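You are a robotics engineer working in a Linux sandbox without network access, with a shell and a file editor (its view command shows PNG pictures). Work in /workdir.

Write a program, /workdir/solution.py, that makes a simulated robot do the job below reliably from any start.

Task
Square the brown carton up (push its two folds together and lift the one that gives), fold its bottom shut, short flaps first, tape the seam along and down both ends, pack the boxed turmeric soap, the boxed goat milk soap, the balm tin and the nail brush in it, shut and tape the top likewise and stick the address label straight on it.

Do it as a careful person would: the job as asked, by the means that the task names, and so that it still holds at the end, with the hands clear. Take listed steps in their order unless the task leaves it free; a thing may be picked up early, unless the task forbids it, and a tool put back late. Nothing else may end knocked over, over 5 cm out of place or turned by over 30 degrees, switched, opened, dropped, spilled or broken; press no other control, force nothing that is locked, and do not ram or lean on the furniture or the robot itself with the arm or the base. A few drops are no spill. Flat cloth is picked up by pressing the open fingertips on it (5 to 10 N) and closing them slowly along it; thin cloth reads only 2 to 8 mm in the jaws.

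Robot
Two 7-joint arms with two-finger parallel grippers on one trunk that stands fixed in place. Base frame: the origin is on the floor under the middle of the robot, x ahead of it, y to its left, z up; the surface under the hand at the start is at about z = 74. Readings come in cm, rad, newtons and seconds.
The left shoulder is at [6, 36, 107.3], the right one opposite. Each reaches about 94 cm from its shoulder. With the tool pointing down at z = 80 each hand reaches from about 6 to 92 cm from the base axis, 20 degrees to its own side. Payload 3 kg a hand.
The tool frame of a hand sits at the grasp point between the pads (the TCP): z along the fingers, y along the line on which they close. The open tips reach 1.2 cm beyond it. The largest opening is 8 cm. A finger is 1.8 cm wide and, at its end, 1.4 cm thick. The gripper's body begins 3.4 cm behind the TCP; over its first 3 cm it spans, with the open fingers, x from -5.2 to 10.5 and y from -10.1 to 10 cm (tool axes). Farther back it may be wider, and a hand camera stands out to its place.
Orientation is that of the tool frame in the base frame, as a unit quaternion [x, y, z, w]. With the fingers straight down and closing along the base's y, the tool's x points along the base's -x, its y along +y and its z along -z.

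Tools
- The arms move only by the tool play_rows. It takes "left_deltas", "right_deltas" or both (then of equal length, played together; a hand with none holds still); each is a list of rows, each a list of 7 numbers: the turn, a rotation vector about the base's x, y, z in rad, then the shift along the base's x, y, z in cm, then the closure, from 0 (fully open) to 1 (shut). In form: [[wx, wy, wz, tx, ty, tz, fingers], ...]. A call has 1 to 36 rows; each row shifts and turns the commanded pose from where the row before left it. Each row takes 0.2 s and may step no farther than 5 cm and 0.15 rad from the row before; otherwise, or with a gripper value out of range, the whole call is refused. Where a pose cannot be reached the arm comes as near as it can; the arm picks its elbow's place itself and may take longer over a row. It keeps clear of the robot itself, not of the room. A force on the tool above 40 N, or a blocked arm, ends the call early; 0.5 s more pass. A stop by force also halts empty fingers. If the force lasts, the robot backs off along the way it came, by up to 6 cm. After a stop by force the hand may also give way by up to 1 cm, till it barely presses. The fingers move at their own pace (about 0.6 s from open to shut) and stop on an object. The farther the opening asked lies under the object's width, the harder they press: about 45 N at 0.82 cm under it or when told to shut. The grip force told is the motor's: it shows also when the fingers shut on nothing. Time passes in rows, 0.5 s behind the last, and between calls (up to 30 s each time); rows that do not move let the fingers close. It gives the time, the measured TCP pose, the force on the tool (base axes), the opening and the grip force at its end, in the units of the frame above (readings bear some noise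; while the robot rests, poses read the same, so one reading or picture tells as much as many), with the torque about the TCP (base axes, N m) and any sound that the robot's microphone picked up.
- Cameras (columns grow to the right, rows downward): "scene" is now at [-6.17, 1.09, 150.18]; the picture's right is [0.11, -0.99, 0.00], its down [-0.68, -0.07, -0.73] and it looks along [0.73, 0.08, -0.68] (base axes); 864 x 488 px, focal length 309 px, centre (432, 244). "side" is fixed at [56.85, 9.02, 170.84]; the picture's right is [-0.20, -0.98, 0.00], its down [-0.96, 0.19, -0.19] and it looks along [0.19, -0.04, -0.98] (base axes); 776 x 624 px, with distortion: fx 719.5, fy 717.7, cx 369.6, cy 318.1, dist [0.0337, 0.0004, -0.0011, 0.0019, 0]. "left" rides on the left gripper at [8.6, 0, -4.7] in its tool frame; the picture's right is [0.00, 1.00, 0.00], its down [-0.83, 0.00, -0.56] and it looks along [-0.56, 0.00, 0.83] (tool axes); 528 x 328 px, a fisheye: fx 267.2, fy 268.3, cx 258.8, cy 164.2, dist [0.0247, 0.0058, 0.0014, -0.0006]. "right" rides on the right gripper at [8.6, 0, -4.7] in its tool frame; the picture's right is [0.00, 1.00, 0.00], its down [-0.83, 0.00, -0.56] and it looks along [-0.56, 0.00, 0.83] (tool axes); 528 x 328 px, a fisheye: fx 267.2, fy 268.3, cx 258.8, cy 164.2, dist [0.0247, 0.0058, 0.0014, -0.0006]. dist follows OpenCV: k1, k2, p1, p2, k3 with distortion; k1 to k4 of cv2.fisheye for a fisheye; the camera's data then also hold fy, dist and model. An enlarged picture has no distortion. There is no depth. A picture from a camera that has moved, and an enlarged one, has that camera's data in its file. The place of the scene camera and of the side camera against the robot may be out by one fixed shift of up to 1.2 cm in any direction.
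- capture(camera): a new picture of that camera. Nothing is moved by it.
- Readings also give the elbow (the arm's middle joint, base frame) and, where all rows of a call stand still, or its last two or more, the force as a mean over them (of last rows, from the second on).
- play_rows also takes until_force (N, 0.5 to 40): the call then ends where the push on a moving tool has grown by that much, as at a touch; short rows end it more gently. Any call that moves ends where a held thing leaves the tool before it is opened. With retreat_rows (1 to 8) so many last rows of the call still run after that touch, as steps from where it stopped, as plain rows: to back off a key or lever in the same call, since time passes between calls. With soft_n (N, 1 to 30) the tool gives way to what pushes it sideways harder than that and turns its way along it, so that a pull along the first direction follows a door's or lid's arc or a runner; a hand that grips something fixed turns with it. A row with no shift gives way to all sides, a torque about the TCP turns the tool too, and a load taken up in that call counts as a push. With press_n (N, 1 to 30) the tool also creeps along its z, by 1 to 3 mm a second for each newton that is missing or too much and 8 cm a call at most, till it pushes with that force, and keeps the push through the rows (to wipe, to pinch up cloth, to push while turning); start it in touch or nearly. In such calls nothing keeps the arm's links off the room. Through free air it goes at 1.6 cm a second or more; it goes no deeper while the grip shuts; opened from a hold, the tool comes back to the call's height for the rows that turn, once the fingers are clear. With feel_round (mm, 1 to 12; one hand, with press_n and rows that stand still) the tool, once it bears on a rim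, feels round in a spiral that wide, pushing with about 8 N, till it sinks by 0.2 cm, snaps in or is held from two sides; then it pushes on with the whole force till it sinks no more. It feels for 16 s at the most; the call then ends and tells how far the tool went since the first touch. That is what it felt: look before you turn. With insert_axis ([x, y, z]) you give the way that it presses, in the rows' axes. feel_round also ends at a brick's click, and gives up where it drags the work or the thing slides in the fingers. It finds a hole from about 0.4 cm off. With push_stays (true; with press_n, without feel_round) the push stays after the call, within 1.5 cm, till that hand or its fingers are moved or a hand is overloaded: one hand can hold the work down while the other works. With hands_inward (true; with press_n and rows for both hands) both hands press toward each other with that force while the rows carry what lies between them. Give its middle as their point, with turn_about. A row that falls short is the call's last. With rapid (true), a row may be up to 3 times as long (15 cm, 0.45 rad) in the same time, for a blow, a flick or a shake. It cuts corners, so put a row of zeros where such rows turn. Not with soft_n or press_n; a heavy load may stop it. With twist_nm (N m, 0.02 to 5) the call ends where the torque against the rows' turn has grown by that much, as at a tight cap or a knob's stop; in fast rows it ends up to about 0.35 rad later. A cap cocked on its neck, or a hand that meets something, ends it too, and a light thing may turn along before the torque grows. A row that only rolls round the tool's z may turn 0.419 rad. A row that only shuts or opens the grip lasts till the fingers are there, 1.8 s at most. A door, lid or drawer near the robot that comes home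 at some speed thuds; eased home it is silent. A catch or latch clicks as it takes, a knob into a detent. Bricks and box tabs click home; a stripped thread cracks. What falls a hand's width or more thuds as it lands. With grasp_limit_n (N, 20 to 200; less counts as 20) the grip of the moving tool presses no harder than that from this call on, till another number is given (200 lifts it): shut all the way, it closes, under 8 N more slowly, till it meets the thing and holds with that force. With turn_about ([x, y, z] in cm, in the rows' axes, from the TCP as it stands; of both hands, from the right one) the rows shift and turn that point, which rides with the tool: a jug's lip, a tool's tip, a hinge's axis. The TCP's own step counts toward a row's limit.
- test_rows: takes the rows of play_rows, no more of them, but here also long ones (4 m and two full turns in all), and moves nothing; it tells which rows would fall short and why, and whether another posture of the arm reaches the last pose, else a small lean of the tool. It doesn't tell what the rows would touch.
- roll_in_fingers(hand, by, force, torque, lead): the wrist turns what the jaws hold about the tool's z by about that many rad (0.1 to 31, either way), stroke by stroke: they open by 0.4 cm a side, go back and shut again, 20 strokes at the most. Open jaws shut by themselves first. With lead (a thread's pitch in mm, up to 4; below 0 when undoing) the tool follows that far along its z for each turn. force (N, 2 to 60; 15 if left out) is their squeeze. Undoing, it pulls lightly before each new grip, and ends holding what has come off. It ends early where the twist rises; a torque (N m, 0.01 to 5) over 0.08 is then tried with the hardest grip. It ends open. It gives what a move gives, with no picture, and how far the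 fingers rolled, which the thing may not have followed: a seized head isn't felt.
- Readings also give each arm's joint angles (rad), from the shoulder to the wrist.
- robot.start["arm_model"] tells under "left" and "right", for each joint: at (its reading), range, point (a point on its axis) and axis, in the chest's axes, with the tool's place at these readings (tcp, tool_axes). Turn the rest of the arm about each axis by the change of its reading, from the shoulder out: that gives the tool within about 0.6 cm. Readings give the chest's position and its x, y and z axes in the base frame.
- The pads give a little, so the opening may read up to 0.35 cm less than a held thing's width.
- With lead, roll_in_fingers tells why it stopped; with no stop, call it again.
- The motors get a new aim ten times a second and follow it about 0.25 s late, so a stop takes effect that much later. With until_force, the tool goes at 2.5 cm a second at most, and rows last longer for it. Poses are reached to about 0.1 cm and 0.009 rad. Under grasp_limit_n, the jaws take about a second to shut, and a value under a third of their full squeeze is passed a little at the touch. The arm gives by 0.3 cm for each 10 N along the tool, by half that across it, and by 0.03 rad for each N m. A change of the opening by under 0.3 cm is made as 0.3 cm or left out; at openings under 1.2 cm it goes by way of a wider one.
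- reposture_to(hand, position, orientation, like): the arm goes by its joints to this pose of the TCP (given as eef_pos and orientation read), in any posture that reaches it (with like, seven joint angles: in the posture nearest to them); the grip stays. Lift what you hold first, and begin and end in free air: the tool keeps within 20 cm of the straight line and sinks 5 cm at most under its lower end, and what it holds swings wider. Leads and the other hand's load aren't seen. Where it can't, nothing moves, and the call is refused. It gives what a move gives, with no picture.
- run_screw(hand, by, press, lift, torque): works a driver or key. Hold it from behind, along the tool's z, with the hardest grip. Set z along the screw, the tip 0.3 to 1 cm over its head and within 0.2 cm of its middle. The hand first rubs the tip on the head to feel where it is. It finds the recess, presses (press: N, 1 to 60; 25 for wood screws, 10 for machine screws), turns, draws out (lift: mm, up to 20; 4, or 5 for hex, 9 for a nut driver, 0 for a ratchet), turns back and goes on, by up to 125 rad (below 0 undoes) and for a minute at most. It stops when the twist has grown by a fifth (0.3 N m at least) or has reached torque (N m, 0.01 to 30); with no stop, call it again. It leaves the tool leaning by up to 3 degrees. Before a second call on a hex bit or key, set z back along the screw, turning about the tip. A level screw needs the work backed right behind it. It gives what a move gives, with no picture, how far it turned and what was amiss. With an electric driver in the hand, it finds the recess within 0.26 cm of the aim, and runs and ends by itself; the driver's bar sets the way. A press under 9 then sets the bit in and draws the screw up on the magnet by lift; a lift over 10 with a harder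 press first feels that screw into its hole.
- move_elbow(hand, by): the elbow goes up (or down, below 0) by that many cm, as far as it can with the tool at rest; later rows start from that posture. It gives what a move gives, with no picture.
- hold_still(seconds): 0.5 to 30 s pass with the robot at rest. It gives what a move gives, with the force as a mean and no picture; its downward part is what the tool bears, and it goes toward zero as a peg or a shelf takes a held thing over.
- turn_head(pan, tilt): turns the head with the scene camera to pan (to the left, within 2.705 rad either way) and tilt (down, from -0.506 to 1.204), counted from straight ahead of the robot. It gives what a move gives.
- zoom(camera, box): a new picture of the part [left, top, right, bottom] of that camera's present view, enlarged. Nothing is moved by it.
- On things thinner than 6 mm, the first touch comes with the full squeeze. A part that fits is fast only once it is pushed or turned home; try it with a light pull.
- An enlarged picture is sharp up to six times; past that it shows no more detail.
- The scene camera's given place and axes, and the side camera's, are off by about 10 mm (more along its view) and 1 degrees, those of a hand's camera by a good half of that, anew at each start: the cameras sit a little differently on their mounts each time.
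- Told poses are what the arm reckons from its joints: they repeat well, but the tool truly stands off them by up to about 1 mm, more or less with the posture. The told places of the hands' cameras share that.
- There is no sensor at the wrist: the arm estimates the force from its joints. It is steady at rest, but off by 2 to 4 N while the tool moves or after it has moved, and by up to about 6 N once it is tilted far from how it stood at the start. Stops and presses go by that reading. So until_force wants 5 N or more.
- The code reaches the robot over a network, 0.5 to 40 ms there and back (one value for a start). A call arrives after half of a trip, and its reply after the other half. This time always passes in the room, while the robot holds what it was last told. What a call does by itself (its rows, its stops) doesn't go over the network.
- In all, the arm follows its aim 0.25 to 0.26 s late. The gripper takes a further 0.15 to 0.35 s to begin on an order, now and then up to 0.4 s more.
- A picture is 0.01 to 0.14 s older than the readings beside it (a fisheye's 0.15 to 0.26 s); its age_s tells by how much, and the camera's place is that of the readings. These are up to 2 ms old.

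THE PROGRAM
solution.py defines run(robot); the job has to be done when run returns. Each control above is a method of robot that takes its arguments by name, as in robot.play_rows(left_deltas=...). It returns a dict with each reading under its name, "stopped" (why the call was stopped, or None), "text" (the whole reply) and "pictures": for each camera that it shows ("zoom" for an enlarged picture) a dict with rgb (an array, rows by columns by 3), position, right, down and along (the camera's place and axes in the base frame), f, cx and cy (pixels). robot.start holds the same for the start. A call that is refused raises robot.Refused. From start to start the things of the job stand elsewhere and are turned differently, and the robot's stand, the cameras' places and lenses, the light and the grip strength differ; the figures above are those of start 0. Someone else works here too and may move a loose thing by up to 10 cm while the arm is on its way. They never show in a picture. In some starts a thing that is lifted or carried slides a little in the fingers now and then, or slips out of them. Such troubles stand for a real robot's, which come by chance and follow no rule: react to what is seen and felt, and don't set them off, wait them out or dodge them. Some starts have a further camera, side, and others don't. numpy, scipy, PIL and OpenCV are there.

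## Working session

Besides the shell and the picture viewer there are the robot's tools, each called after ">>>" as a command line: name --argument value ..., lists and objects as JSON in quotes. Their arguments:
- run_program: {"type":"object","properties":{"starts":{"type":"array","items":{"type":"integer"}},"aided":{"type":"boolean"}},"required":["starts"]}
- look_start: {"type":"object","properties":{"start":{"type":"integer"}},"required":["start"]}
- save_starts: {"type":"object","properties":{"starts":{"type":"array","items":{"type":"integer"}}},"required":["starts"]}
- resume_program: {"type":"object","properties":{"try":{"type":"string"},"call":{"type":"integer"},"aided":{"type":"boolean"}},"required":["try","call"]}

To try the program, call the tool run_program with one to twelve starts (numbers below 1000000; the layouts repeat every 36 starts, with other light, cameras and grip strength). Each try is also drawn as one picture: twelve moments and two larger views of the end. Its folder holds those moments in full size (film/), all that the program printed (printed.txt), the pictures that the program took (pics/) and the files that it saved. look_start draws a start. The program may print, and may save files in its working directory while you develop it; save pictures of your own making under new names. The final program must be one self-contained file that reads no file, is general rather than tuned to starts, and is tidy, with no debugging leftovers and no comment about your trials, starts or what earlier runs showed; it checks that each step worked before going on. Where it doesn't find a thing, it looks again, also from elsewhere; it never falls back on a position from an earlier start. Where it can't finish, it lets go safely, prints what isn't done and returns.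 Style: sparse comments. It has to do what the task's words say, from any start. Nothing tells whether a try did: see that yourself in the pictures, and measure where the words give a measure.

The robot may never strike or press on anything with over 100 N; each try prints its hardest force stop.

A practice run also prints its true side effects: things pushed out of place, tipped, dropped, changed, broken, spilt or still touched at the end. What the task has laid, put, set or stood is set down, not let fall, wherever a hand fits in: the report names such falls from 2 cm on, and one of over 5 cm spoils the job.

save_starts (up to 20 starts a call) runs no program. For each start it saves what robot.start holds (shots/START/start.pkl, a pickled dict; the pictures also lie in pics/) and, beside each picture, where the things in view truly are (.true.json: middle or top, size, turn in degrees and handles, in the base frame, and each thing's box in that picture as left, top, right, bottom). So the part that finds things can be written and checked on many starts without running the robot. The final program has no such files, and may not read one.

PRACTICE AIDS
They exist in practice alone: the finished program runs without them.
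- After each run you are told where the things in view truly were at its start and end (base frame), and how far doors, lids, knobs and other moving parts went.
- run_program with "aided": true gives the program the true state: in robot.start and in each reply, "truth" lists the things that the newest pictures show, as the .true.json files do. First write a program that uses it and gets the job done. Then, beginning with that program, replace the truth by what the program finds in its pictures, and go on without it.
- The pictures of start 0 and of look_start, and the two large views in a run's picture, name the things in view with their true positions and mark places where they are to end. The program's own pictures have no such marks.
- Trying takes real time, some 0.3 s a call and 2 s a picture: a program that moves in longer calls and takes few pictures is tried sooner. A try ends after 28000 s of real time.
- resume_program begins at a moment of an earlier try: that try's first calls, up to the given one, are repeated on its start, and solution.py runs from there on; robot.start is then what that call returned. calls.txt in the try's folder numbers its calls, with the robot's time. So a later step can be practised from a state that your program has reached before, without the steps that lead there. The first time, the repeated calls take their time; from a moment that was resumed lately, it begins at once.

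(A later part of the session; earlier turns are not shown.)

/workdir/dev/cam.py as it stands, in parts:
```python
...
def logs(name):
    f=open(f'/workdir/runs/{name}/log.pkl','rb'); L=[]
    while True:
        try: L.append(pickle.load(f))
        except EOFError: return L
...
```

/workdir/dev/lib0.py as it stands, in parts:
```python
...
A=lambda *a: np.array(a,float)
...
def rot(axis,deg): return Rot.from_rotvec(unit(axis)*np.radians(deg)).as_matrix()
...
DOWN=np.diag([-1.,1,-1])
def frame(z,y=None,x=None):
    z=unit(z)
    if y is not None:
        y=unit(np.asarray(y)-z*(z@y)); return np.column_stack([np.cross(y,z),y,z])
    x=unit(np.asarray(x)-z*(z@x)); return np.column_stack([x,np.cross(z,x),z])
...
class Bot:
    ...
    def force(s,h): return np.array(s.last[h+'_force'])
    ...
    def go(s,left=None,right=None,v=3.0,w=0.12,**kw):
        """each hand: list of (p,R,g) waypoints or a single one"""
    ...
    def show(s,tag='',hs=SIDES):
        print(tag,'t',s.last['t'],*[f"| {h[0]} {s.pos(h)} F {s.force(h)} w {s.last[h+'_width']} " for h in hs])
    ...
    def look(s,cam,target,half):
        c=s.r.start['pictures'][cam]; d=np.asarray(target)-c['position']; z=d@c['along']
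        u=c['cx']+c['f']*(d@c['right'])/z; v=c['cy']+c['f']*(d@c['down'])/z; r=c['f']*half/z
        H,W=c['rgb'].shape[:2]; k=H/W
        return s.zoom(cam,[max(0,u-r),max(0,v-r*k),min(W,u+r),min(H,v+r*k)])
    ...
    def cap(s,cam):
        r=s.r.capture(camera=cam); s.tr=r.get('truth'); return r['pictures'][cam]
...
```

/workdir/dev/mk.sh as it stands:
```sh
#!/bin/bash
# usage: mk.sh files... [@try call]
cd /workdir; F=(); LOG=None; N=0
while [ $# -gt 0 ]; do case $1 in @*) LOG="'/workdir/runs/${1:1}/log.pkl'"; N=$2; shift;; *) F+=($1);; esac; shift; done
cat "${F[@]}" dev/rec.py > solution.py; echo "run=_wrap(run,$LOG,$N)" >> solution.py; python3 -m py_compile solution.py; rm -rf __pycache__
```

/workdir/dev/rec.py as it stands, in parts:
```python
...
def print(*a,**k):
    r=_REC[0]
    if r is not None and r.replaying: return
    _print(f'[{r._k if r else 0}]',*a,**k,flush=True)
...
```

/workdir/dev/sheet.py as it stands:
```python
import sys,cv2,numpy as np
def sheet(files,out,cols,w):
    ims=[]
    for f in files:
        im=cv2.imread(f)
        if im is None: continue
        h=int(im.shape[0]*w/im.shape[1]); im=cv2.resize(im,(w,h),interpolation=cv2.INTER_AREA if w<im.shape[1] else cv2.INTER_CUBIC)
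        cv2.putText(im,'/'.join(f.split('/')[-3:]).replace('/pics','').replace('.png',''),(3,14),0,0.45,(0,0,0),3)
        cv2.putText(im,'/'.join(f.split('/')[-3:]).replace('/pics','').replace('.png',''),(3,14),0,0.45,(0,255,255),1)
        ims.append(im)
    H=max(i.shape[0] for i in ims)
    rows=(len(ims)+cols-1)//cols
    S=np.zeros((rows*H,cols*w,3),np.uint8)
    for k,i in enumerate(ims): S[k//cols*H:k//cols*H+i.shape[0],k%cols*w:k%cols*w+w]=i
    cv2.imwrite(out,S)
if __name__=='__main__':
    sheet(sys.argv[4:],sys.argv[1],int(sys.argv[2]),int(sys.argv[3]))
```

```bash
cd /workdir; cat dev/summ.txt | cut -c1-260 | head -40
```

```text
== 0 ['scene', 'right', 'left', 'side'] [51.55, 28.86, 103.04] [56.15, -13.34, 100.09] [-0.01, -0.01, 107.29] [6.0, 36.0, 0.0]
    address label {'centre': [84.7, 22.2, 81.5], 'size': [7.6, 11.4, 0.0], 'yaw': -94.0, 'foot_top_z': [81.4, 81.6]}
    balm tin {'centre': [73.1, 21.8, 75.8], 'size': [5.4, 5.4, 2.6], 'yaw': -94.0, 'foot_top_z': [74.5, 77.1]}
    boxed goat milk soap {'centre': [64.0, 35.0, 75.8], 'size': [8.0, 5.6, 2.6], 'yaw': -87.0, 'foot_top_z': [74.5, 77.1]}
    boxed turmeric soap {'centre': [63.1, 23.0, 75.8], 'size': [8.0, 5.6, 2.6], 'yaw': -92.0, 'foot_top_z': [74.5, 77.1]}
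    brown carton back wall {'centre': [71.5, -15.1, 75.1], 'axis': [-0.98, 0.21, 0.0], 'pivot': [69.2, -25.9, 74.9], 'now': 178.0}
    brown carton inside {'top': [70.5, 0.4, 81.8], 'size': [20.8, 13.8], 'yaw': -102.0}
    brown carton left wall {'centre': [75.3, 3.0, 74.8], 'axis': [-0.98, 0.21, 0.0], 'pivot': [73.8, -4.4, 74.9], 'now': 2.0}
    goods mat {'centre': [68.8, 28.6, 74.2], 'size': [24.0, 19.0, 0.5], 'yaw': -94.0, 'foot_top_z': [74.0, 74.5]}
    nail brush {'centre': [74.4, 33.7, 75.9], 'size': [9.2, 3.6, 2.9], 'yaw': -100.0, 'foot_top_z': [74.5, 77.4]}
    red tape gun {'centre': [73.5, -39.4, 77.4], 'size': [30.7, 12.5, 5.8], 'yaw': 19.0, 'foot_top_z': [74.5, 80.3], 'handles': [[65.2, -44.0, 77.4]]}
== 1 ['scene', 'right', 'left', 'side'] [51.28, 43.8, 107.3] [54.97, -3.73, 105.73] [-0.0, 0.0, 107.3] [6.0, 36.0, 0.0]
    address label {'centre': [85.9, 24.2, 81.5], 'size': [7.6, 11.4, 0.0], 'yaw': -81.0, 'foot_top_z': [81.4, 81.6]}
    balm tin {'centre': [71.9, 23.2, 75.8], 'size': [5.4, 5.4, 2.6], 'yaw': -88.0, 'foot_top_z': [74.5, 77.1]}
    boxed goat milk soap {'centre': [61.4, 35.3, 75.8], 'size': [8.0, 5.6, 2.6], 'yaw': -80.0, 'foot_top_z': [74.5, 77.1]}
    boxed turmeric soap {'centre': [61.9, 23.3, 75.8], 'size': [8.0, 5.6, 2.6], 'yaw': -85.0, 'foot_top_z': [74.5, 77.1]}
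    brown carton {'centre': [69.1, 3.4, 74.2], 'size': [22.0, 9.6, 0.4], 'yaw': -98.0, 'foot_top_z': [74.0, 74.3]}
    brown carton back wall {'centre': [67.0, -11.4, 75.1], 'axis': [-0.99, 0.14, 0.0], 'pivot': [65.5, -22.3, 74.9], 'now': 178.0}
    brown carton inside {'top': [65.0, 4.0, 81.8], 'size': [20.8, 13.8], 'yaw': -98.0}
    brown carton left wall {'centre': [69.6, 6.9, 74.8], 'axis': [-0.99, 0.14, 0.0], 'pivot': [68.6, -0.5, 74.9], 'now': 2.0}
    goods mat {'centre': [66.8, 29.5, 74.2], 'size': [24.0, 19.0, 0.5], 'yaw': -88.0, 'foot_top_z': [74.0, 74.5]}
    nail brush {'centre': [71.8, 35.2, 75.9], 'size': [9.2, 3.6, 2.9], 'yaw': -94.0, 'foot_top_z': [74.5, 77.4]}
== 2 ['scene', 'right', 'left', 'side'] [48.1, 32.07, 98.33] [40.7, -5.31, 106.71] [0.01, -0.01, 107.3] [6.0, 36.0, 0.0]
    address label {'centre': [84.3, 21.9, 81.5], 'size': [7.6, 11.4, 0.0], 'yaw': -100.0, 'foot_top_z': [81.4, 81.6]}
    balm tin {'centre': [71.5, 22.2, 75.8], 'size': [5.4, 5.4, 2.6], 'yaw': -90.0, 'foot_top_z': [74.5, 77.1]}
    boxed goat milk soap {'centre': [61.5, 34.7, 75.8], 'size': [8.0, 5.6, 2.6], 'yaw': -83.0, 'foot_top_z': [74.5, 77.1]}
    boxed turmeric soap {'centre': [61.5, 22.7, 75.8], 'size': [8.0, 5.6, 2.6], 'yaw': -87.0, 'foot_top_z': [74.5, 77.1]}
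    brown carton {'centre': [71.1, 1.9, 74.2], 'size': [22.0, 9.6, 0.4], 'yaw': -78.0, 'foot_top_z': [74.0, 74.4]}
    brown carton inside {'top': [67.0, 1.1, 81.9], 'size': [20.8, 13.8], 'yaw': -78.0}
    brown carton left wall {'centre': [70.4, 5.3, 74.8], 'axis': [-0.98, -0.2, 0.0], 'pivot': [71.9, -2.0, 74.9], 'now': 2.0}
    goods mat {'centre': [66.7, 28.7, 74.2], 'size': [24.0, 19.0, 0.5], 'yaw': -90.0, 'foot_top_z': [74.0, 74.5]}
    nail brush {'centre': [71.9, 34.2, 75.9], 'size': [9.2, 3.6, 2.9], 'yaw': -96.0, 'foot_top_z': [74.5, 77.4]}
== 3 ['scene', 'right', 'left', 'side'] [44.55, 33.29, 98.34] [53.1, -14.96, 101.16] [0.0, 0.02, 107.3] [6.0, 36.0, 0.0]
    address label {'centre': [84.8, 22.2, 81.5], 'size': [7.6, 11.4, 0.0], 'yaw': -96.0, 'foot_top_z': [81.4, 81.6]}
    balm tin {'centre': [71.8, 22.5, 75.8], 'size': [5.4, 5.4, 2.6], 'yaw': -87.0, 'foot_top_z': [74.5, 77.1]}
    boxed goat milk soap {'centre': [61.1, 34.4, 75.8], 'size': [8.0, 5.6, 2.6], 'yaw': -79.0, 'foot_top_z': [74.5, 77.1]}
    boxed turmeric soap {'centre': [61.8, 22.5, 75.8], 'size': [8.0, 5.6, 2.6], 'yaw': -84.0, 'foot_top_z': [74.5, 77.1]}
    brown carton {'centre': [69.9, 1.9, 74.2], 'size': [22.0, 9.6, 0.4], 'yaw': -79.0, 'foot_top_z': [74.0, 74.3]}
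    brown carton back wall {'centre': [72.7, -12.9, 75.1], 'axis': [-0.98, -0.19, 0.0], 'pivot': [74.8, -23.7, 74.9], 'now': 178.0}
    brown carton inside {'top': [65.8, 1.1, 81.8], 'size': [20.8, 13.8], 'yaw': -79.0}
```

```bash
cd /workdir; cat runs/015_start26/calls.txt | cut -c1-100 | sed -n 1,34p; cp dev/e.py dev/e_sq.py
cat > dev/e.py <<'E'
def run(robot):
    b=Bot(robot)
    def th(tag=''):
        b.cap('side'); T={t['name']:t for t in b.tr}; t=T['brown carton inside']; w=T.get('brown carton left wall') or T.get('brown carton back wall')
        print(tag,'th',w and w['now'],'Fl',b.force('left'),'Fr',b.force('right'),t['top'],t['yaw'],'mat',T['goods mat']['centre'],T['goods mat']['yaw'])
        Rc=rot(Z,t['yaw']+90); return A(*t['top'][:2],74)+Rc@A(4.15,0,0),Rc@X,Rc@Y,T
    C,ex,ey,T=th()
    b.go(right=(b.p['right']-3*ey,),v=.5); C,ex,ey,T=th()
    b.go(left=[(b.p['left']+1*ey+2*Z,),(A(55,30,105),)])
    m=T['goods mat']; my=rot(Z,m['yaw']+90)@Y
    gap=(A(*m['centre'])-12*my-(C+11*ey))@my
    print('gap',gap,m)
    RR=b.R['right']
    def at(C,a,R=RR,r=15.0):
        Pv=C-11*ey+.35*Z
        t=np.radians(a); return Pv-ey*r*np.cos(t)+Z*r*np.sin(t)-.35*np.sin(t)*ey-Z*(.4+.3*np.sin(t))-R@A(.9,0,1.2)
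    b.go(right=[(at(C,8)-2*ey,),(at(C,8),)],v=1)
    C1=C+ey*gap
    b.go(right=(at(C1,8),),v=.5); th('at mat')
    for a in (20,40,60,80,100,120):
        b.go(right=(at(C1,a),),v=.5); th(a)
    b.look('scene',C1+5*Z,30)
    b.go(right=(at(C1,90)-ey*6,),v=.5); th('rel')
    b.look('scene',C1+5*Z,30)
E
dev/mk.sh dev/lib0.py dev/e.py
```

```text
1 2.4 s play_rows
2 3.9 s play_rows
3 5.6 s play_rows
4 7.3 s play_rows
5 8.5 s play_rows
6 8.5 s capture
7 12.1 s play_rows
8 14.2 s play_rows
9 15.6 s play_rows
10 16.3 s play_rows
11 16.4 s capture
12 17.8 s play_rows
13 19.7 s play_rows
14 19.7 s capture
15 21.3 s play_rows
16 21.4 s capture
17 22.3 s play_rows
18 22.4 s capture
19 23.9 s play_rows
20 24.0 s capture
21 25.4 s play_rows
22 25.4 s capture
23 27.6 s play_rows
24 27.6 s capture
25 29.8 s play_rows
26 29.8 s capture
27 31.6 s play_rows
28 31.6 s capture
29 35.2 s hold_still
30 35.2 s capture
31 35.3 s zoom
```

>>> resume_program --try "015_start26" --call 26 --aided true

```text
start 26: the program crashed; ended at 30 s after 1 calls; force stops 0; side effects: order carton right is still touched; order carton left is still touched; picture: runs/016_start26/film.png
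truly, at the start (base frame, cm): brown carton middle [68.6, -0.9, 74.2], turned -103.0 degrees; boxed turmeric soap middle [62.9, 23.7, 75.8], turned -96.0 degrees; brown carton inside top [64.5, 0.1, 81.8], turned -103.0 degrees; boxed goat milk soap middle [64.6, 35.6, 75.8], turned -91.0 degrees; balm tin middle [72.7, 21.8, 75.8], turned -98.0 degrees; nail brush middle [74.8, 33.6, 75.9], turned -104.0 degrees; address label middle [88.2, 23.1, 81.5], turned -93.0 degrees; brown carton back bottom flap middle [56.7, -13.5, 75.1], turned to 0.0 degrees (shut 90.0, open 0.0); brown carton front bottom flap middle [60.2, 1.1, 74.2], turned to 0.0 degrees (shut 90.0, open 0.0); brown carton right bottom flap middle [56.3, -17.0, 74.4], turned to -0.0 degrees (shut 90.0, open 0.0); brown carton left bottom flap middle [61.4, 4.4, 74.8], turned to 0.0 degrees (shut 90.0, open 0.0); brown carton back wall middle [65.1, -15.5, 75.1], turned to 178.0 degrees (shut 90.0, open 0.0); brown carton left wall middle [69.4, 2.5, 74.8], turned to 2.0 degrees (shut 90.0, open 0.0); brown carton back top flap middle [73.5, -17.5, 75.1], turned to 0.0 degrees (shut 90.0, open 0.0); goods mat middle [68.9, 28.9, 74.2], turned -98.0 degrees; brown carton front top flap middle [77.0, -2.9, 74.2], turned to 0.0 degrees (shut 90.0, open 0.0)
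truly, at the end (base frame, cm): brown carton middle [67.1, 0.1, 74.3], turned -103.0 degrees; boxed turmeric soap middle [62.9, 23.7, 75.8], turned -96.0 degrees; brown carton inside top [63.0, 1.1, 82.0], turned -103.0 degrees; boxed goat milk soap middle [64.6, 35.6, 75.8], turned -91.0 degrees; balm tin middle [72.7, 21.8, 75.8], turned -98.0 degrees; nail brush middle [74.8, 33.6, 75.9], turned -104.0 degrees; address label middle [88.2, 23.1, 81.5], turned -93.0 degrees; brown carton left wall middle [68.3, 5.5, 79.5], turned to 41.2 degrees (shut 90.0, open 0.0); brown carton left bottom flap middle [60.3, 7.3, 79.6], turned to -0.0 degrees (shut 90.0, open 0.0); brown carton left top flap middle [76.3, 3.6, 79.5], turned to -0.0 degrees (shut 90.0, open 0.0); brown carton right bottom flap middle [55.3, -14.4, 79.6], turned to -0.0 degrees (shut 90.0, open 0.0); brown carton right top flap middle [71.4, -18.1, 79.5], turned to -0.0 degrees (shut 90.0, open 0.0); brown carton back wall middle [64.6, -10.8, 84.8], turned to 138.8 degrees (shut 90.0, open 0.0); brown carton front bottom flap middle [58.6, 2.0, 74.4], turned to 0.0 degrees (shut 90.0, open 0.0); brown carton back bottom flap middle [56.2, -8.9, 84.8], turned to -0.0 degrees (shut 90.0, open 0.0); brown carton front top flap middle [75.5, -1.9, 74.3], turned to 0.0 degrees (shut 90.0, open 0.0)
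truly, parts that move: brown carton back bottom flap turns from 90 (shut) to 0 (open) degrees: 0 at the start, 0 to 0 on the way, -0 at the end; brown carton front bottom flap turns from 90 (shut) to 0 (open) degrees: 0 at the start, 0 to 0 on the way, 0 at the end; brown carton right bottom flap turns from 90 (shut) to 0 (open) degrees: -0 at the start, -0 to -0 on the way, -0 at the end; brown carton left bottom flap turns from 90 (shut) to 0 (open) degrees: 0 at the start, 0 to 0 on the way, -0 at the end; brown carton back wall turns from 90 (shut) to 0 (open) degrees: 178 at the start, 138.8 to 178 on the way, 138.8 at the end; brown carton left wall turns from 90 (shut) to 0 (open) degrees: 2 at the start, 2 to 41.2 on the way, 41.2 at the end; brown carton back top flap turns from 90 (shut) to 0 (open) degrees: 0 at the start, 0 to 0 on the way, -0 at the end; brown carton front top flap turns from 90 (shut) to 0 (open) degrees: 0 at the start, 0 to 0 on the way, 0 at the end
Traceback (most recent call last):
  File "solution.py", line 166, in run
    _REC[0]=_Rec(robot,log,n); fn(_REC[0])
                               ~~^^^^^^^^^
  File "solution.py", line 104, in run
    C,ex,ey,T=th()
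              ~~^^
  File "solution.py", line 102, in th
    print(tag,'th',w and w['now'],'Fl',b.force('left'),'Fr',b.force('right'),t['top'],t['yaw'],'mat',T['goods mat']['centre'],T['goods mat']['yaw'])
                                                                                                     ~^^^^^^^^^^^^^
KeyError: 'goods mat'
```

```bash
cd /workdir; python3 - <<'E'
s=open('dev/e.py').read()
s=s.replace("b.cap('side'); T={t['name']:t for t in b.tr};","b.cap('scene'); T={t['name']:t for t in b.tr}; b.cap('side'); T.update({t['name']:t for t in b.tr}); T.setdefault('goods mat',{'centre':[68.9,28.9,0],'yaw':-98});")
open('dev/e.py','w').write(s)
E
dev/mk.sh dev/lib0.py dev/e.py
```

```text
(no output)
```

>>> resume_program --try "015_start26" --call 26 --aided true

```text
start 26: the program crashed; ended at 57 s after 28 calls; force stops 0; side effects: order mat was pushed out of place; order carton right is still touched; order carton back is still touched; picture: runs/017_start26/film.png
truly, at the start (base frame, cm): brown carton middle [68.6, -0.9, 74.2], turned -103.0 degrees; boxed turmeric soap middle [62.9, 23.7, 75.8], turned -96.0 degrees; brown carton inside top [64.5, 0.1, 81.8], turned -103.0 degrees; boxed goat milk soap middle [64.6, 35.6, 75.8], turned -91.0 degrees; balm tin middle [72.7, 21.8, 75.8], turned -98.0 degrees; nail brush middle [74.8, 33.6, 75.9], turned -104.0 degrees; address label middle [88.2, 23.1, 81.5], turned -93.0 degrees; brown carton back bottom flap middle [56.7, -13.5, 75.1], turned to 0.0 degrees (shut 90.0, open 0.0); brown carton front bottom flap middle [60.2, 1.1, 74.2], turned to 0.0 degrees (shut 90.0, open 0.0); brown carton right bottom flap middle [56.3, -17.0, 74.4], turned to -0.0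 degrees (shut 90.0, open 0.0); brown carton left bottom flap middle [61.4, 4.4, 74.8], turned to 0.0 degrees (shut 90.0, open 0.0); brown carton back wall middle [65.1, -15.5, 75.1], turned to 178.0 degrees (shut 90.0, open 0.0); brown carton left wall middle [69.4, 2.5, 74.8], turned to 2.0 degrees (shut 90.0, open 0.0); brown carton back top flap middle [73.5, -17.5, 75.1], turned to 0.0 degrees (shut 90.0, open 0.0); goods mat middle [68.9, 28.9, 74.2], turned -98.0 degrees; brown carton front top flap middle [77.0, -2.9, 74.2], turned to 0.0 degrees (shut 90.0, open 0.0)
truly, at the end (base frame, cm): brown carton middle [69.6, 12.8, 77.9], turned -102.0 degrees; boxed turmeric soap middle [64.4, 30.7, 75.8], turned -99.0 degrees; brown carton inside top [66.1, 16.2, 85.2], turned -102.0 degrees; boxed goat milk soap middle [66.9, 42.5, 75.8], turned -94.0 degrees; balm tin middle [74.1, 28.2, 75.8], turned -102.0 degrees; nail brush middle [77.0, 39.9, 75.9], turned -108.0 degrees; address label middle [88.2, 23.1, 81.6], turned -93.0 degrees; brown carton right wall middle [67.3, 2.2, 89.2], turned to 67.5 degrees (shut 90.0, open 0.0); brown carton right top flap middle [75.4, 0.4, 89.1], turned to -0.1 degrees (shut 90.0, open 0.0); brown carton right bottom flap middle [59.3, 4.0, 89.3], turned to 1.2 degrees (shut 90.0, open 0.0); brown carton back wall middle [69.6, 12.1, 93.3], turned to 112.5 degrees (shut 90.0, open 0.0); brown carton back top flap middle [78.0, 10.2, 93.2], turned to -0.0 degrees (shut 90.0, open 0.0); brown carton back bottom flap middle [61.2, 14.0, 93.4], turned to -0.0 degrees (shut 90.0, open 0.0); brown carton front top flap middle [78.0, 10.9, 77.8], turned to -1.2 degrees (shut 90.0, open 0.0); brown carton front bottom flap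 middle [61.2, 14.7, 78.0], turned to 0.0 degrees (shut 90.0, open 0.0); brown carton left wall middle [71.9, 22.8, 82.0], turned to 67.5 degrees (shut 90.0, open 0.0)
truly, parts that move: brown carton back bottom flap turns from 90 (shut) to 0 (open) degrees: 0 at the start, 0 to 0 on the way, -0 at the end; brown carton front bottom flap turns from 90 (shut) to 0 (open) degrees: 0 at the start, 0 to 0 on the way, 0 at the end; brown carton right bottom flap turns from 90 (shut) to 0 (open) degrees: -0 at the start, -0.1 to 1.3 on the way, 1.2 at the end; brown carton left bottom flap turns from 90 (shut) to 0 (open) degrees: 0 at the start, 0 to 0.1 on the way, 0.1 at the end; brown carton back wall turns from 90 (shut) to 0 (open) degrees: 178 at the start, 108.8 to 178 on the way, 112.5 at the end; brown carton left wall turns from 90 (shut) to 0 (open) degrees: 2 at the start, 2 to 71.2 on the way, 67.5 at the end; brown carton back top flap turns from 90 (shut) to 0 (open) degrees: 0 at the start, 0 to 0 on the way, -0 at the end; brown carton front top flap turns from 90 (shut) to 0 (open) degrees: 0 at the start, -1.2 to 0 on the way, -1.2 at the end
[2]  th 41.2 Fl [ 0.4  9.1 -1.2] Fr [-2.3 -5.3  0.9] [63.0, 1.1, 82.0] -103.0 mat [68.9, 28.9, 0] -98
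[5]  th 8.6 Fl [0.5 1.  1.1] Fr [-0.3  0.2  0.4] [62.8, 0.6, 81.8] -103.0 mat [68.9, 28.9, 0] -98
[6] gap 6.277096914636417 {'centre': [68.9, 28.9, 0], 'yaw': -98}
[10] at mat th 10.8 Fl [-1.   1.4 -0.2] Fr [-1.4 -1.1  0.1] [63.9, 6.7, 81.8] -102.0 mat [68.9, 28.9, 0] -98
[13] 20 th 158.4 Fl [-0.9  0.6 -0.2] Fr [-0.9  2.  -0.2] [63.9, 6.7, 81.9] -102.0 mat [68.9, 28.9, 0] -98
[16] 40 th 141.0 Fl [-0.8  0.2 -0.8] Fr [-1.5 -2.   2. ] [63.9, 6.8, 82.1] -102.0 mat [68.9, 28.9, 0] -98
[19] 60 th 59.9 Fl [-0.8  0.2 -0.9] Fr [-1.  -1.9  1.1] [63.9, 6.8, 82.0] -102.0 mat [68.9, 28.9, 0] -98
[22] 80 th 71.2 Fl [-0.9  0.8  0.1] Fr [-0.3 -1.1  0.2] [64.2, 7.6, 83.2] -102.0 mat [68.9, 28.9, 0] -98
[25] 100 th 63.0 Fl [0.1 0.3 1. ] Fr [-1.1 -2.1  3.4] [65.2, 11.8, 85.8] -101.0 mat [68.9, 28.9, 0] -98
[28] 120 th 67.5 Fl [-0.4  0.8  0. ] Fr [-4.3 -6.9  4.5] [66.1, 16.2, 85.2] -102.0 mat [68.9, 28.9, 0] -98
Traceback (most recent call last):
  File "solution.py", line 166, in run
    _REC[0]=_Rec(robot,log,n); fn(_REC[0])
                               ~~^^^^^^^^^
  File "solution.py", line 119, in run
    b.look('scene',C1+5*Z,30)
    ~~~~~~^^^^^^^^^^^^^^^^^^^
  File "solution.py", line 74, in look
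    c=s.r.start['pictures'][cam]; d=np.asarray(target)-c['position']; z=d@c['along']
      ~~~~~~~~~~~~~~~~~~~~~^^^^^
KeyError: 'scene'
```

```bash
cd /workdir; ls runs/017_start26/film runs/017_start26/pics; python3 dev/sheet.py dev/s.png 3 520 $(ls runs/017_start26/pics/*side.png | sed -n '4,9p')
```

```text
runs/017_start26/film:
00_30s.png
01_30s.png
02_32s.png
03_38s.png
04_41s.png
05_43s.png
06_46s.png
07_49s.png
08_52s.png
09_55s.png
10_57s.png
11_57s.png

runs/017_start26/pics:
036_side.json
036_side.png
037_scene.json
037_scene.png
038_side.json
038_side.png
040_scene.json
040_scene.png
041_side.json
041_side.png
046_scene.json
046_scene.png
047_side.json
047_side.png
049_scene.json
049_scene.png
050_side.json
050_side.png
052_scene.json
052_scene.png
053_side.json
053_side.png
055_scene.json
055_scene.png
056_side.json
056_side.png
058_scene.json
058_scene.png
059_side.json
059_side.png
061_scene.json
061_scene.png
062_side.json
062_side.png
064_scene.json
064_scene.png
065_side.json
065_side.png
```

View /workdir/dev/s.png

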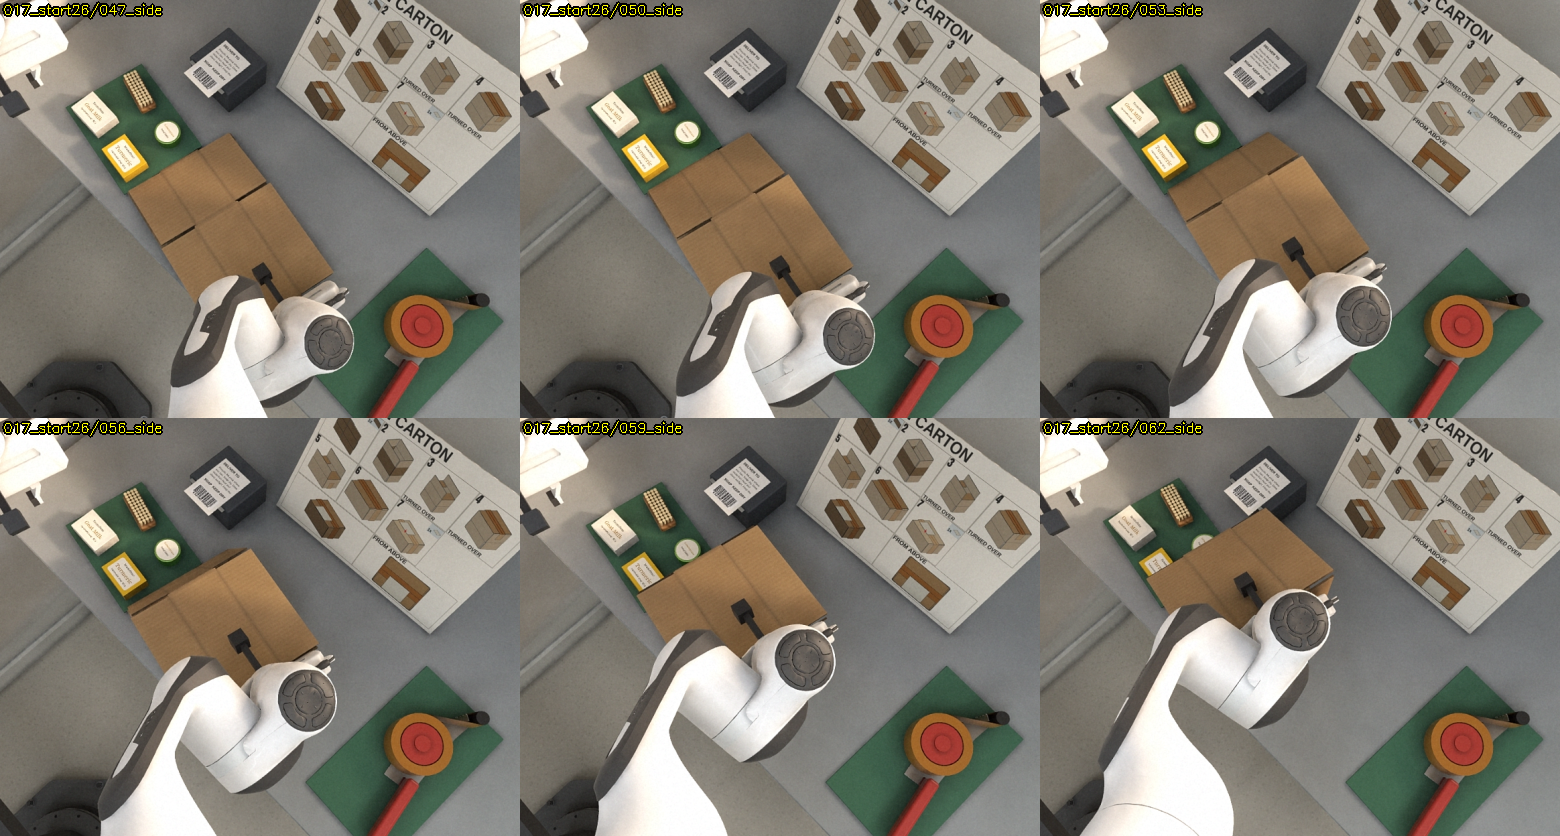

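```bash
cd /workdir; sed -n '38,48p' runs/017_start26/calls.txt
cat > dev/e.py <<'E'
def run(robot):
    b=Bot(robot)
    def th(tag=''):
        b.cap('side'); T={t['name']:t for t in b.tr}; t=T['brown carton inside']; w=T.get('brown carton left wall') or T.get('brown carton back wall'); a=w['now'] if 'left' in w['name'] else 180-w['now']
        print(tag,'th',round(a,1),'Fl',b.force('left'),'Fr',b.force('right'),t['top'],t['yaw'])
        Rc=rot(Z,t['yaw']+90); return A(*t['top'][:2],74)+Rc@A(4.15,0,0),Rc@X,Rc@Y,a
    C,ex,ey,a=th()
    b.go(right=[(b.p['right']-4*ey,),(b.p['right']-10*ey,)],v=.5); C,ex,ey,a=th('rel 60')
    RL=frame(-Z,x=Y)
    RR=rot(ex,-15)@frame(-Z,x=-ey)
    b.go(left=[(A(68.6,29,90),RL,1),(A(68.6,29,76.5),)],right=[(b.p['right']+12*Z,),(b.p['right']+12*Z,DOWN),(b.p['right']+12*Z,RR)])
    b.go(left=(A(68.6,29,75.3),),v=.3); b.show()
    def at(C,a,R=RR,r=15.0):
        Pv=C-11*ey+.35*Z
        t=np.radians(a); return Pv-ey*r*np.cos(t)+Z*r*np.sin(t)-.35*np.sin(t)*ey+.35*Z-R@A(-.9,0,0)
    def arc(a0,a1): return [(at(C,x),) for x in np.linspace(a0,a1,int(abs(a1-a0)/4)+2)]
    for top in (80,100,115,130):
        b.go(right=[(at(C,a)-2*ey+3*Z,),(at(C,a)-2*ey,)],v=2)
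        b.go(right=arc(a,top),v=1.1); th(top)
        b.go(right=arc(top,a)+[(at(C,a)-2*ey,)],v=1.1); _,_,_,a=th('rel')
E
dev/mk.sh dev/lib0.py dev/e.py
```

```text
38 43.1 s capture
39 43.2 s capture
40 45.9 s play_rows
41 46.0 s capture
42 46.0 s capture
43 48.8 s play_rows
44 48.8 s capture
45 48.9 s capture
46 51.7 s play_rows
47 51.7 s capture
48 51.8 s capture
```

>>> resume_program --try "017_start26" --call 45 --aided true

```text
start 26: the program ran to its end; ended at 120 s after 26 calls; force stops 0; side effects: order mat is still touched; picture: runs/018_start26/film.png
truly, at the start (base frame, cm): brown carton middle [68.6, -0.9, 74.2], turned -103.0 degrees; boxed turmeric soap middle [62.9, 23.7, 75.8], turned -96.0 degrees; brown carton inside top [64.5, 0.1, 81.8], turned -103.0 degrees; boxed goat milk soap middle [64.6, 35.6, 75.8], turned -91.0 degrees; balm tin middle [72.7, 21.8, 75.8], turned -98.0 degrees; nail brush middle [74.8, 33.6, 75.9], turned -104.0 degrees; address label middle [88.2, 23.1, 81.5], turned -93.0 degrees; brown carton back bottom flap middle [56.7, -13.5, 75.1], turned to 0.0 degrees (shut 90.0, open 0.0); brown carton front bottom flap middle [60.2, 1.1, 74.2], turned to 0.0 degrees (shut 90.0, open 0.0); brown carton right bottom flap middle [56.3, -17.0, 74.4], turned to -0.0 degrees (shut 90.0, open 0.0); brown carton left bottom flap middle [61.4, 4.4, 74.8], turned to 0.0 degrees (shut 90.0, open 0.0); brown carton back wall middle [65.1, -15.5, 75.1], turned to 178.0 degrees (shut 90.0, open 0.0); brown carton left wall middle [69.4, 2.5, 74.8], turned to 2.0 degrees (shut 90.0, open 0.0); brown carton back top flap middle [73.5, -17.5, 75.1], turned to 0.0 degrees (shut 90.0, open 0.0); goods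 mat middle [68.9, 28.9, 74.2], turned -98.0 degrees; brown carton front top flap middle [77.0, -2.9, 74.2], turned to 0.0 degrees (shut 90.0, open 0.0)
truly, at the end (base frame, cm): brown carton middle [68.0, 5.6, 74.2], turned -102.0 degrees; boxed turmeric soap middle [62.7, 24.1, 75.8], turned -97.0 degrees; brown carton inside top [63.8, 6.4, 81.8], turned -102.0 degrees; boxed goat milk soap middle [64.8, 36.0, 75.8], turned -93.0 degrees; balm tin middle [72.5, 21.9, 75.8], turned -100.0 degrees; nail brush middle [75.0, 33.7, 75.9], turned -106.0 degrees; address label middle [88.2, 23.1, 81.5], turned -93.0 degrees; goods mat middle [68.9, 29.1, 74.2], turned -100.0 degrees; brown carton right wall middle [64.1, -12.3, 76.2], turned to 15.7 degrees (shut 90.0, open 0.0); brown carton right bottom flap middle [56.1, -10.6, 76.2], turned to -0.1 degrees (shut 90.0, open 0.0); brown carton right top flap middle [72.2, -14.0, 76.2], turned to -0.2 degrees (shut 90.0, open 0.0); brown carton back wall middle [65.0, -8.5, 78.6], turned to 164.3 degrees (shut 90.0, open 0.0); brown carton back bottom flap middle [56.5, -6.7, 78.6], turned to -0.0 degrees (shut 90.0, open 0.0); brown carton back top flap middle [73.4, -10.3, 78.6], turned to 0.0 degrees (shut 90.0, open 0.0); brown carton left bottom flap middle [60.7, 11.0, 76.6], turned to 0.1 degrees (shut 90.0, open 0.0); brown carton left wall middle [68.8, 9.3, 76.6], turned to 15.7 degrees (shut 90.0, open 0.0)
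truly, parts that move: brown carton back bottom flap turns from 90 (shut) to 0 (open) degrees: 0 at the start, 0 to 0 on the way, -0 at the end; brown carton front bottom flap turns from 90 (shut) to 0 (open) degrees: 0 at the start, 0 to 0.2 on the way, 0.2 at the end; brown carton right bottom flap turns from 90 (shut) to 0 (open) degrees: -0 at the start, -0.1 to -0 on the way, -0.1 at the end; brown carton left bottom flap turns from 90 (shut) to 0 (open) degrees: 0 at the start, 0 to 0.1 on the way, 0.1 at the end; brown carton back wall turns from 90 (shut) to 0 (open) degrees: 178 at the start, 120.1 to 178 on the way, 164.3 at the end; brown carton left wall turns from 90 (shut) to 0 (open) degrees: 2 at the start, 2 to 59.9 on the way, 15.7 at the end; brown carton back top flap turns from 90 (shut) to 0 (open) degrees: 0 at the start, 0 to 0 on the way, 0 at the end; brown carton front top flap turns from 90 (shut) to 0 (open) degrees: 0 at the start, 0 to 0.1 on the way, 0.1 at the end
[1]  th 59.9 Fl [-0.9  0.1 -0.9] Fr [-0.8 -1.8  0.9] [63.9, 6.8, 82.0] -102.0
[3] rel 60 th 15.6 Fl [-0.1  0.9 -0.2] Fr [0.5 2.1 0.3] [63.8, 6.4, 81.8] -102.0
[6]  t 67.0 | l [68.68 29.07 75.7 ] F [-4.5  0.3  6.3] w 0.0  | r [ 61.65 -23.11  99.62] F [-1.2  0.5  1.1] w 4.8 
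[9] 80 th 15.7 Fl [-4.8  0.   6.8] Fr [-0.8 -0.3  0.8] [63.8, 6.4, 81.8] -102.0
[11] rel th 15.7 Fl [-4.8  0.7  7. ] Fr [-1.8  1.2 -0.1] [63.8, 6.4, 81.8] -102.0
[14] 100 th 15.7 Fl [-5.   0.1  7.1] Fr [-0.3  0.5  0.1] [63.8, 6.4, 81.8] -102.0
[16] rel th 15.7 Fl [-4.8  0.7  6.9] Fr [0.1 1.5 0.5] [63.8, 6.4, 81.8] -102.0
[19] 115 th 15.7 Fl [-4.6 -0.1  7. ] Fr [-0.6  0.4  0.2] [63.8, 6.4, 81.8] -102.0
[21] rel th 15.7 Fl [-4.8  1.   6.5] Fr [-1.2 -0.3  0.6] [63.8, 6.4, 81.8] -102.0
[24] 130 th 15.7 Fl [-4.4  0.1  6.4] Fr [-0.9  2.1  0.8] [63.8, 6.4, 81.8] -102.0
[26] rel th 15.7 Fl [-4.6  0.6  6.7] Fr [-1.2  0.8  0. ] [63.8, 6.4, 81.8] -102.0
```

```bash
cd /workdir; python3 - <<'E'
import sys; sys.path.insert(0,'dev')
from cam import *
L=logs('018_start26')
for i,l in enumerate(L[1:],1):
    if l[0]=='play_rows' and i<14: r=l[2]; print(i,len(next(iter(l[1].values()))),r['right_eef_pos'],r['right_orientation'],r['right_joint angles'])
print(L[7][2]['text'])
E
```

```text
2 21 [61.66, -23.1, 87.68] [0.776, 0.618, 0.099, -0.081] [0.284, 0.335, -0.084, 2.197, 0.504, 0.562, 1.581]
4 36 [61.66, -23.08, 99.64] [0.274, 0.96, 0.039, -0.029] [0.264, 0.159, -0.061, 2.065, 0.131, 0.937, 0.679]
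5 17 [61.66, -23.14, 99.6] [-0.623, 0.771, -0.081, -0.104] [0.225, 0.22, 0.072, 1.963, -0.272, 1.108, -0.923]
6 5 [61.65, -23.11, 99.62] [-0.622, 0.772, -0.08, -0.104] [0.225, 0.22, 0.072, 1.963, -0.271, 1.108, -0.922]
7 11 [62.04, -22.2, 79.03] [-0.622, 0.772, -0.081, -0.103] [0.248, 0.599, 0.037, 1.981, -0.38, 0.73, -0.77]
8 19 [64.85, -8.87, 89.73] [-0.622, 0.772, -0.08, -0.104] [0.375, 0.599, 0.126, 1.646, -0.302, 1.098, -0.705]
10 20 [61.98, -22.23, 78.97] [-0.622, 0.772, -0.081, -0.103] [0.237, 0.599, 0.047, 1.984, -0.389, 0.728, -0.764]
12 4 [61.99, -22.18, 79.02] [-0.622, 0.772, -0.081, -0.103] [0.237, 0.599, 0.049, 1.983, -0.389, 0.731, -0.763]
13 24 [65.95, -3.79, 89.72] [-0.622, 0.772, -0.08, -0.104] [0.424, 0.709, 0.15, 1.457, -0.305, 1.189, -0.663]
t: 69.8
left_eef_pos: [68.68, 29.07, 75.7]
left_orientation: [0.707, 0.708, 0.001, 0.001]
left_force: [-4.9, 0.1, 7.1]
left_ft_torque: [0.05, -0.15, -0.03]
left_width: 0.0
left_gripper_force: 30.9
left_joint angles: [-0.017, 0.747, 0.127, 1.857, -0.168, 0.545, -1.351]
left_elbow: [33.5, 35.51, 124.91]
right_eef_pos: [62.04, -22.2, 79.03]
right_orientation: [-0.622, 0.772, -0.081, -0.103]
right_force: [-1.4, -0.7, 0.1]
right_ft_torque: [0.14, -0.22, 0.01]
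right_width: 4.8
right_gripper_force: 0.0
right_joint angles: [0.248, 0.599, 0.037, 1.981, -0.38, 0.73, -0.77]
right_elbow: [29.81, -29.7, 128.81]
right joints allow a turn about the tool's z of: [3.665, -3.142]
chest position: [-0.03, 0.0, 107.3]
chest axes: [[1.0, 0.0, 0.0003], [0.0, 1.0, 0.0], [-0.0003, 0.0, 1.0]]
head pan, tilt: [0.213, 0.747]
```

```bash
cd /workdir; cat > dev/e.py <<'E'
def run(robot):
    b=Bot(robot)
    def th(tag=''):
        b.cap('side'); T={t['name']:t for t in b.tr}; t=T['brown carton inside']; w=T.get('brown carton left wall') or T.get('brown carton back wall'); a=w['now'] if 'left' in w['name'] else 180-w['now']
        print(tag,'th',round(a,1),'Fl',b.force('left'),'Fr',b.force('right'),t['top'],t['yaw'])
        Rc=rot(Z,t['yaw']+90); return A(*t['top'][:2],74)+Rc@A(4.15,0,0),Rc@X,Rc@Y,a
    C,ex,ey,a=th(); C=C+.3*ey
    def at(a,out=0):
        Pv=C-11*ey+.35*Z; R=rot(ex,np.interp(a,[30,80],[10,-15]))@frame(-Z,x=-ey); r=np.interp(a,[30,80],[14.6,14.8])
        t=np.radians(a); return (Pv-ey*r*np.cos(t)+Z*r*np.sin(t)-.35*np.sin(t)*ey-R@A(-.9,0,0)-out*ey,R)
    def arc(a0,a1): return [at(x) for x in np.linspace(a0,a1,int(abs(a1-a0)/4)+2)]
    for top in (80,100,115,130):
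        b.go(right=[at(a,2)],v=2)
        b.go(right=arc(a,top),v=1.1); th(top)
        b.go(right=arc(top,a)+[at(a,2)],v=1.1); _,_,_,a=th('rel')
E
dev/mk.sh dev/lib0.py dev/e.py; sed -n '50,53p' runs/018_start26/calls.txt
```

```text
50 65.5 s play_rows
51 67.0 s play_rows
52 69.8 s play_rows
53 74.1 s play_rows
```

>>> resume_program --try "018_start26" --call 52 --aided true

```text
start 26: the program ran to its end; ended at 114 s after 21 calls; force stops 0; side effects: order mat is still touched; picture: runs/019_start26/film.png
truly, at the start (base frame, cm): brown carton middle [68.6, -0.9, 74.2], turned -103.0 degrees; boxed turmeric soap middle [62.9, 23.7, 75.8], turned -96.0 degrees; brown carton inside top [64.5, 0.1, 81.8], turned -103.0 degrees; boxed goat milk soap middle [64.6, 35.6, 75.8], turned -91.0 degrees; balm tin middle [72.7, 21.8, 75.8], turned -98.0 degrees; nail brush middle [74.8, 33.6, 75.9], turned -104.0 degrees; address label middle [88.2, 23.1, 81.5], turned -93.0 degrees; brown carton back bottom flap middle [56.7, -13.5, 75.1], turned to 0.0 degrees (shut 90.0, open 0.0); brown carton front bottom flap middle [60.2, 1.1, 74.2], turned to 0.0 degrees (shut 90.0, open 0.0); brown carton right bottom flap middle [56.3, -17.0, 74.4], turned to -0.0 degrees (shut 90.0, open 0.0); brown carton left bottom flap middle [61.4, 4.4, 74.8], turned to 0.0 degrees (shut 90.0, open 0.0); brown carton back wall middle [65.1, -15.5, 75.1], turned to 178.0 degrees (shut 90.0, open 0.0); brown carton left wall middle [69.4, 2.5, 74.8], turned to 2.0 degrees (shut 90.0, open 0.0); brown carton back top flap middle [73.5, -17.5, 75.1], turned to 0.0 degrees (shut 90.0, open 0.0); goods mat middle [68.9, 28.9, 74.2], turned -98.0 degrees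; brown carton front top flap middle [77.0, -2.9, 74.2], turned to 0.0 degrees (shut 90.0, open 0.0)
truly, at the end (base frame, cm): brown carton middle [68.3, 5.4, 74.2], turned -101.0 degrees; boxed turmeric soap middle [62.8, 24.3, 75.8], turned -98.0 degrees; brown carton inside top [64.2, 6.2, 81.8], turned -101.0 degrees; boxed goat milk soap middle [64.9, 36.1, 75.8], turned -93.0 degrees; balm tin middle [72.5, 22.0, 75.8], turned -100.0 degrees; nail brush middle [75.0, 33.8, 75.9], turned -106.0 degrees; address label middle [88.2, 23.1, 81.5], turned -93.0 degrees; goods mat middle [68.9, 29.3, 74.2], turned -100.0 degrees; brown carton right wall middle [65.8, -7.2, 81.7], turned to 77.4 degrees (shut 90.0, open 0.0); brown carton right bottom flap middle [57.8, -5.6, 81.6], turned to -0.1 degrees (shut 90.0, open 0.0); brown carton right top flap middle [73.9, -8.8, 81.6], turned to -0.2 degrees (shut 90.0, open 0.0); brown carton left wall middle [70.1, 14.8, 81.7], turned to 77.4 degrees (shut 90.0, open 0.0); brown carton left bottom flap middle [62.0, 16.3, 81.7], turned to 0.0 degrees (shut 90.0, open 0.0); brown carton left top flap middle [78.2, 13.2, 81.7], turned to -0.0 degrees (shut 90.0, open 0.0); brown carton back wall middle [67.7, 2.2, 89.2], turned to 102.6 degrees (shut 90.0, open 0.0); brown carton back bottom flap middle [59.2, 3.9, 89.2], turned to 0.0 degrees (shut 90.0, open 0.0)
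truly, parts that move: brown carton back bottom flap turns from 90 (shut) to 0 (open) degrees: 0 at the start, 0 to 0 on the way, 0 at the end; brown carton front bottom flap turns from 90 (shut) to 0 (open) degrees: 0 at the start, 0 to 0.2 on the way, 0.2 at the end; brown carton right bottom flap turns from 90 (shut) to 0 (open) degrees: -0 at the start, -0.1 to -0 on the way, -0.1 at the end; brown carton left bottom flap turns from 90 (shut) to 0 (open) degrees: 0 at the start, 0 to 0.1 on the way, 0 at the end; brown carton back wall turns from 90 (shut) to 0 (open) degrees: 178 at the start, 45 to 178 on the way, 102.6 at the end; brown carton left wall turns from 90 (shut) to 0 (open) degrees: 2 at the start, 2 to 135 on the way, 77.4 at the end; brown carton back top flap turns from 90 (shut) to 0 (open) degrees: 0 at the start, 0 to 0 on the way, 0 at the end; brown carton front top flap turns from 90 (shut) to 0 (open) degrees: 0 at the start, 0 to 0.1 on the way, 0.1 at the end
[1]  th 15.6 Fl [-4.9  0.1  7.1] Fr [-1.4 -0.7  0.1] [63.8, 6.4, 81.8] -102.0
[4] 80 th 79.9 Fl [-3.7 -0.3  6.8] Fr [-1.7 -1.4  0.4] [63.9, 6.7, 81.9] -102.0
[6] rel th 26.0 Fl [-3.6  0.7  6.8] Fr [-1.3  1.2  0.8] [63.9, 6.7, 81.9] -102.0
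[9] 100 th 99.9 Fl [-3.8 -0.4  7.2] Fr [-2.9 -0.2  1.6] [64.0, 6.7, 81.9] -101.0
[11] rel th 39.0 Fl [-3.8  0.6  7. ] Fr [0.1 2.5 0.4] [64.0, 6.7, 81.9] -101.0
[14] 115 th 116.2 Fl [-4.   0.1  7.3] Fr [-1.6 -1.   2.2] [64.1, 6.7, 82.0] -101.0
[16] rel th 53.1 Fl [-4.4  0.7  7.6] Fr [-1.7  2.2  0.4] [64.0, 6.7, 81.9] -101.0
[19] 130 th 135.0 Fl [ 2.3 15.1  4.5] Fr [ -7.  -25.5  20. ] [63.9, 5.2, 82.9] -100.0
[21] rel th 77.4 Fl [-2.1  7.7  5.7] Fr [-1.5  0.  -0.5] [64.2, 6.2, 81.8] -101.0
```

```bash
cd /workdir; sed -n '63,68p' runs/019_start26/calls.txt; cat > dev/e.py <<'E'
def run(robot):
    b=Bot(robot)
    def th(tag=''):
        b.cap('side'); T={t['name']:t for t in b.tr}; t=T['brown carton inside']; w=T.get('brown carton left wall') or T.get('brown carton back wall'); a=w['now'] if 'left' in w['name'] else 180-w['now']
        print(tag,'th',round(a,1),'Fl',b.force('left'),'Fr',b.force('right'),t['top'],t['yaw'])
        Rc=rot(Z,t['yaw']+90); return A(*t['top'][:2],74)+Rc@A(4.15,0,0),Rc@X,Rc@Y,a
    C,ex,ey,a=th()
    def at(a,out=0):
        Pv=C-11*ey+.35*Z; R=rot(ex,np.interp(a,[30,80],[10,-15]))@frame(-Z,x=-ey); r=np.interp(a,[30,80],[14.6,14.8])
        t=np.radians(a); return (Pv-ey*r*np.cos(t)+Z*r*np.sin(t)-.35*np.sin(t)*ey-R@A(-.9,0,0)-out*ey,R)
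    def arc(a0,a1): return [at(x) for x in np.linspace(a0,a1,int(abs(a1-a0)/4)+2)]
    top=115
    for T in (5,30,30):
        b.last=robot.hold_still(seconds=T); th(T)
        b.go(right=arc(top,50)+[at(50,2)],v=1.1); _,_,_,a=th('rel')
        b.last=robot.hold_still(seconds=10); _,_,_,a=th('later')
        b.go(right=arc(50,top),v=1.1)
E
dev/mk.sh dev/lib0.py dev/e.py
```

```text
63 91.1 s capture
64 92.1 s play_rows
65 97.1 s play_rows
66 97.2 s capture
67 102.3 s play_rows
68 102.4 s capture
```

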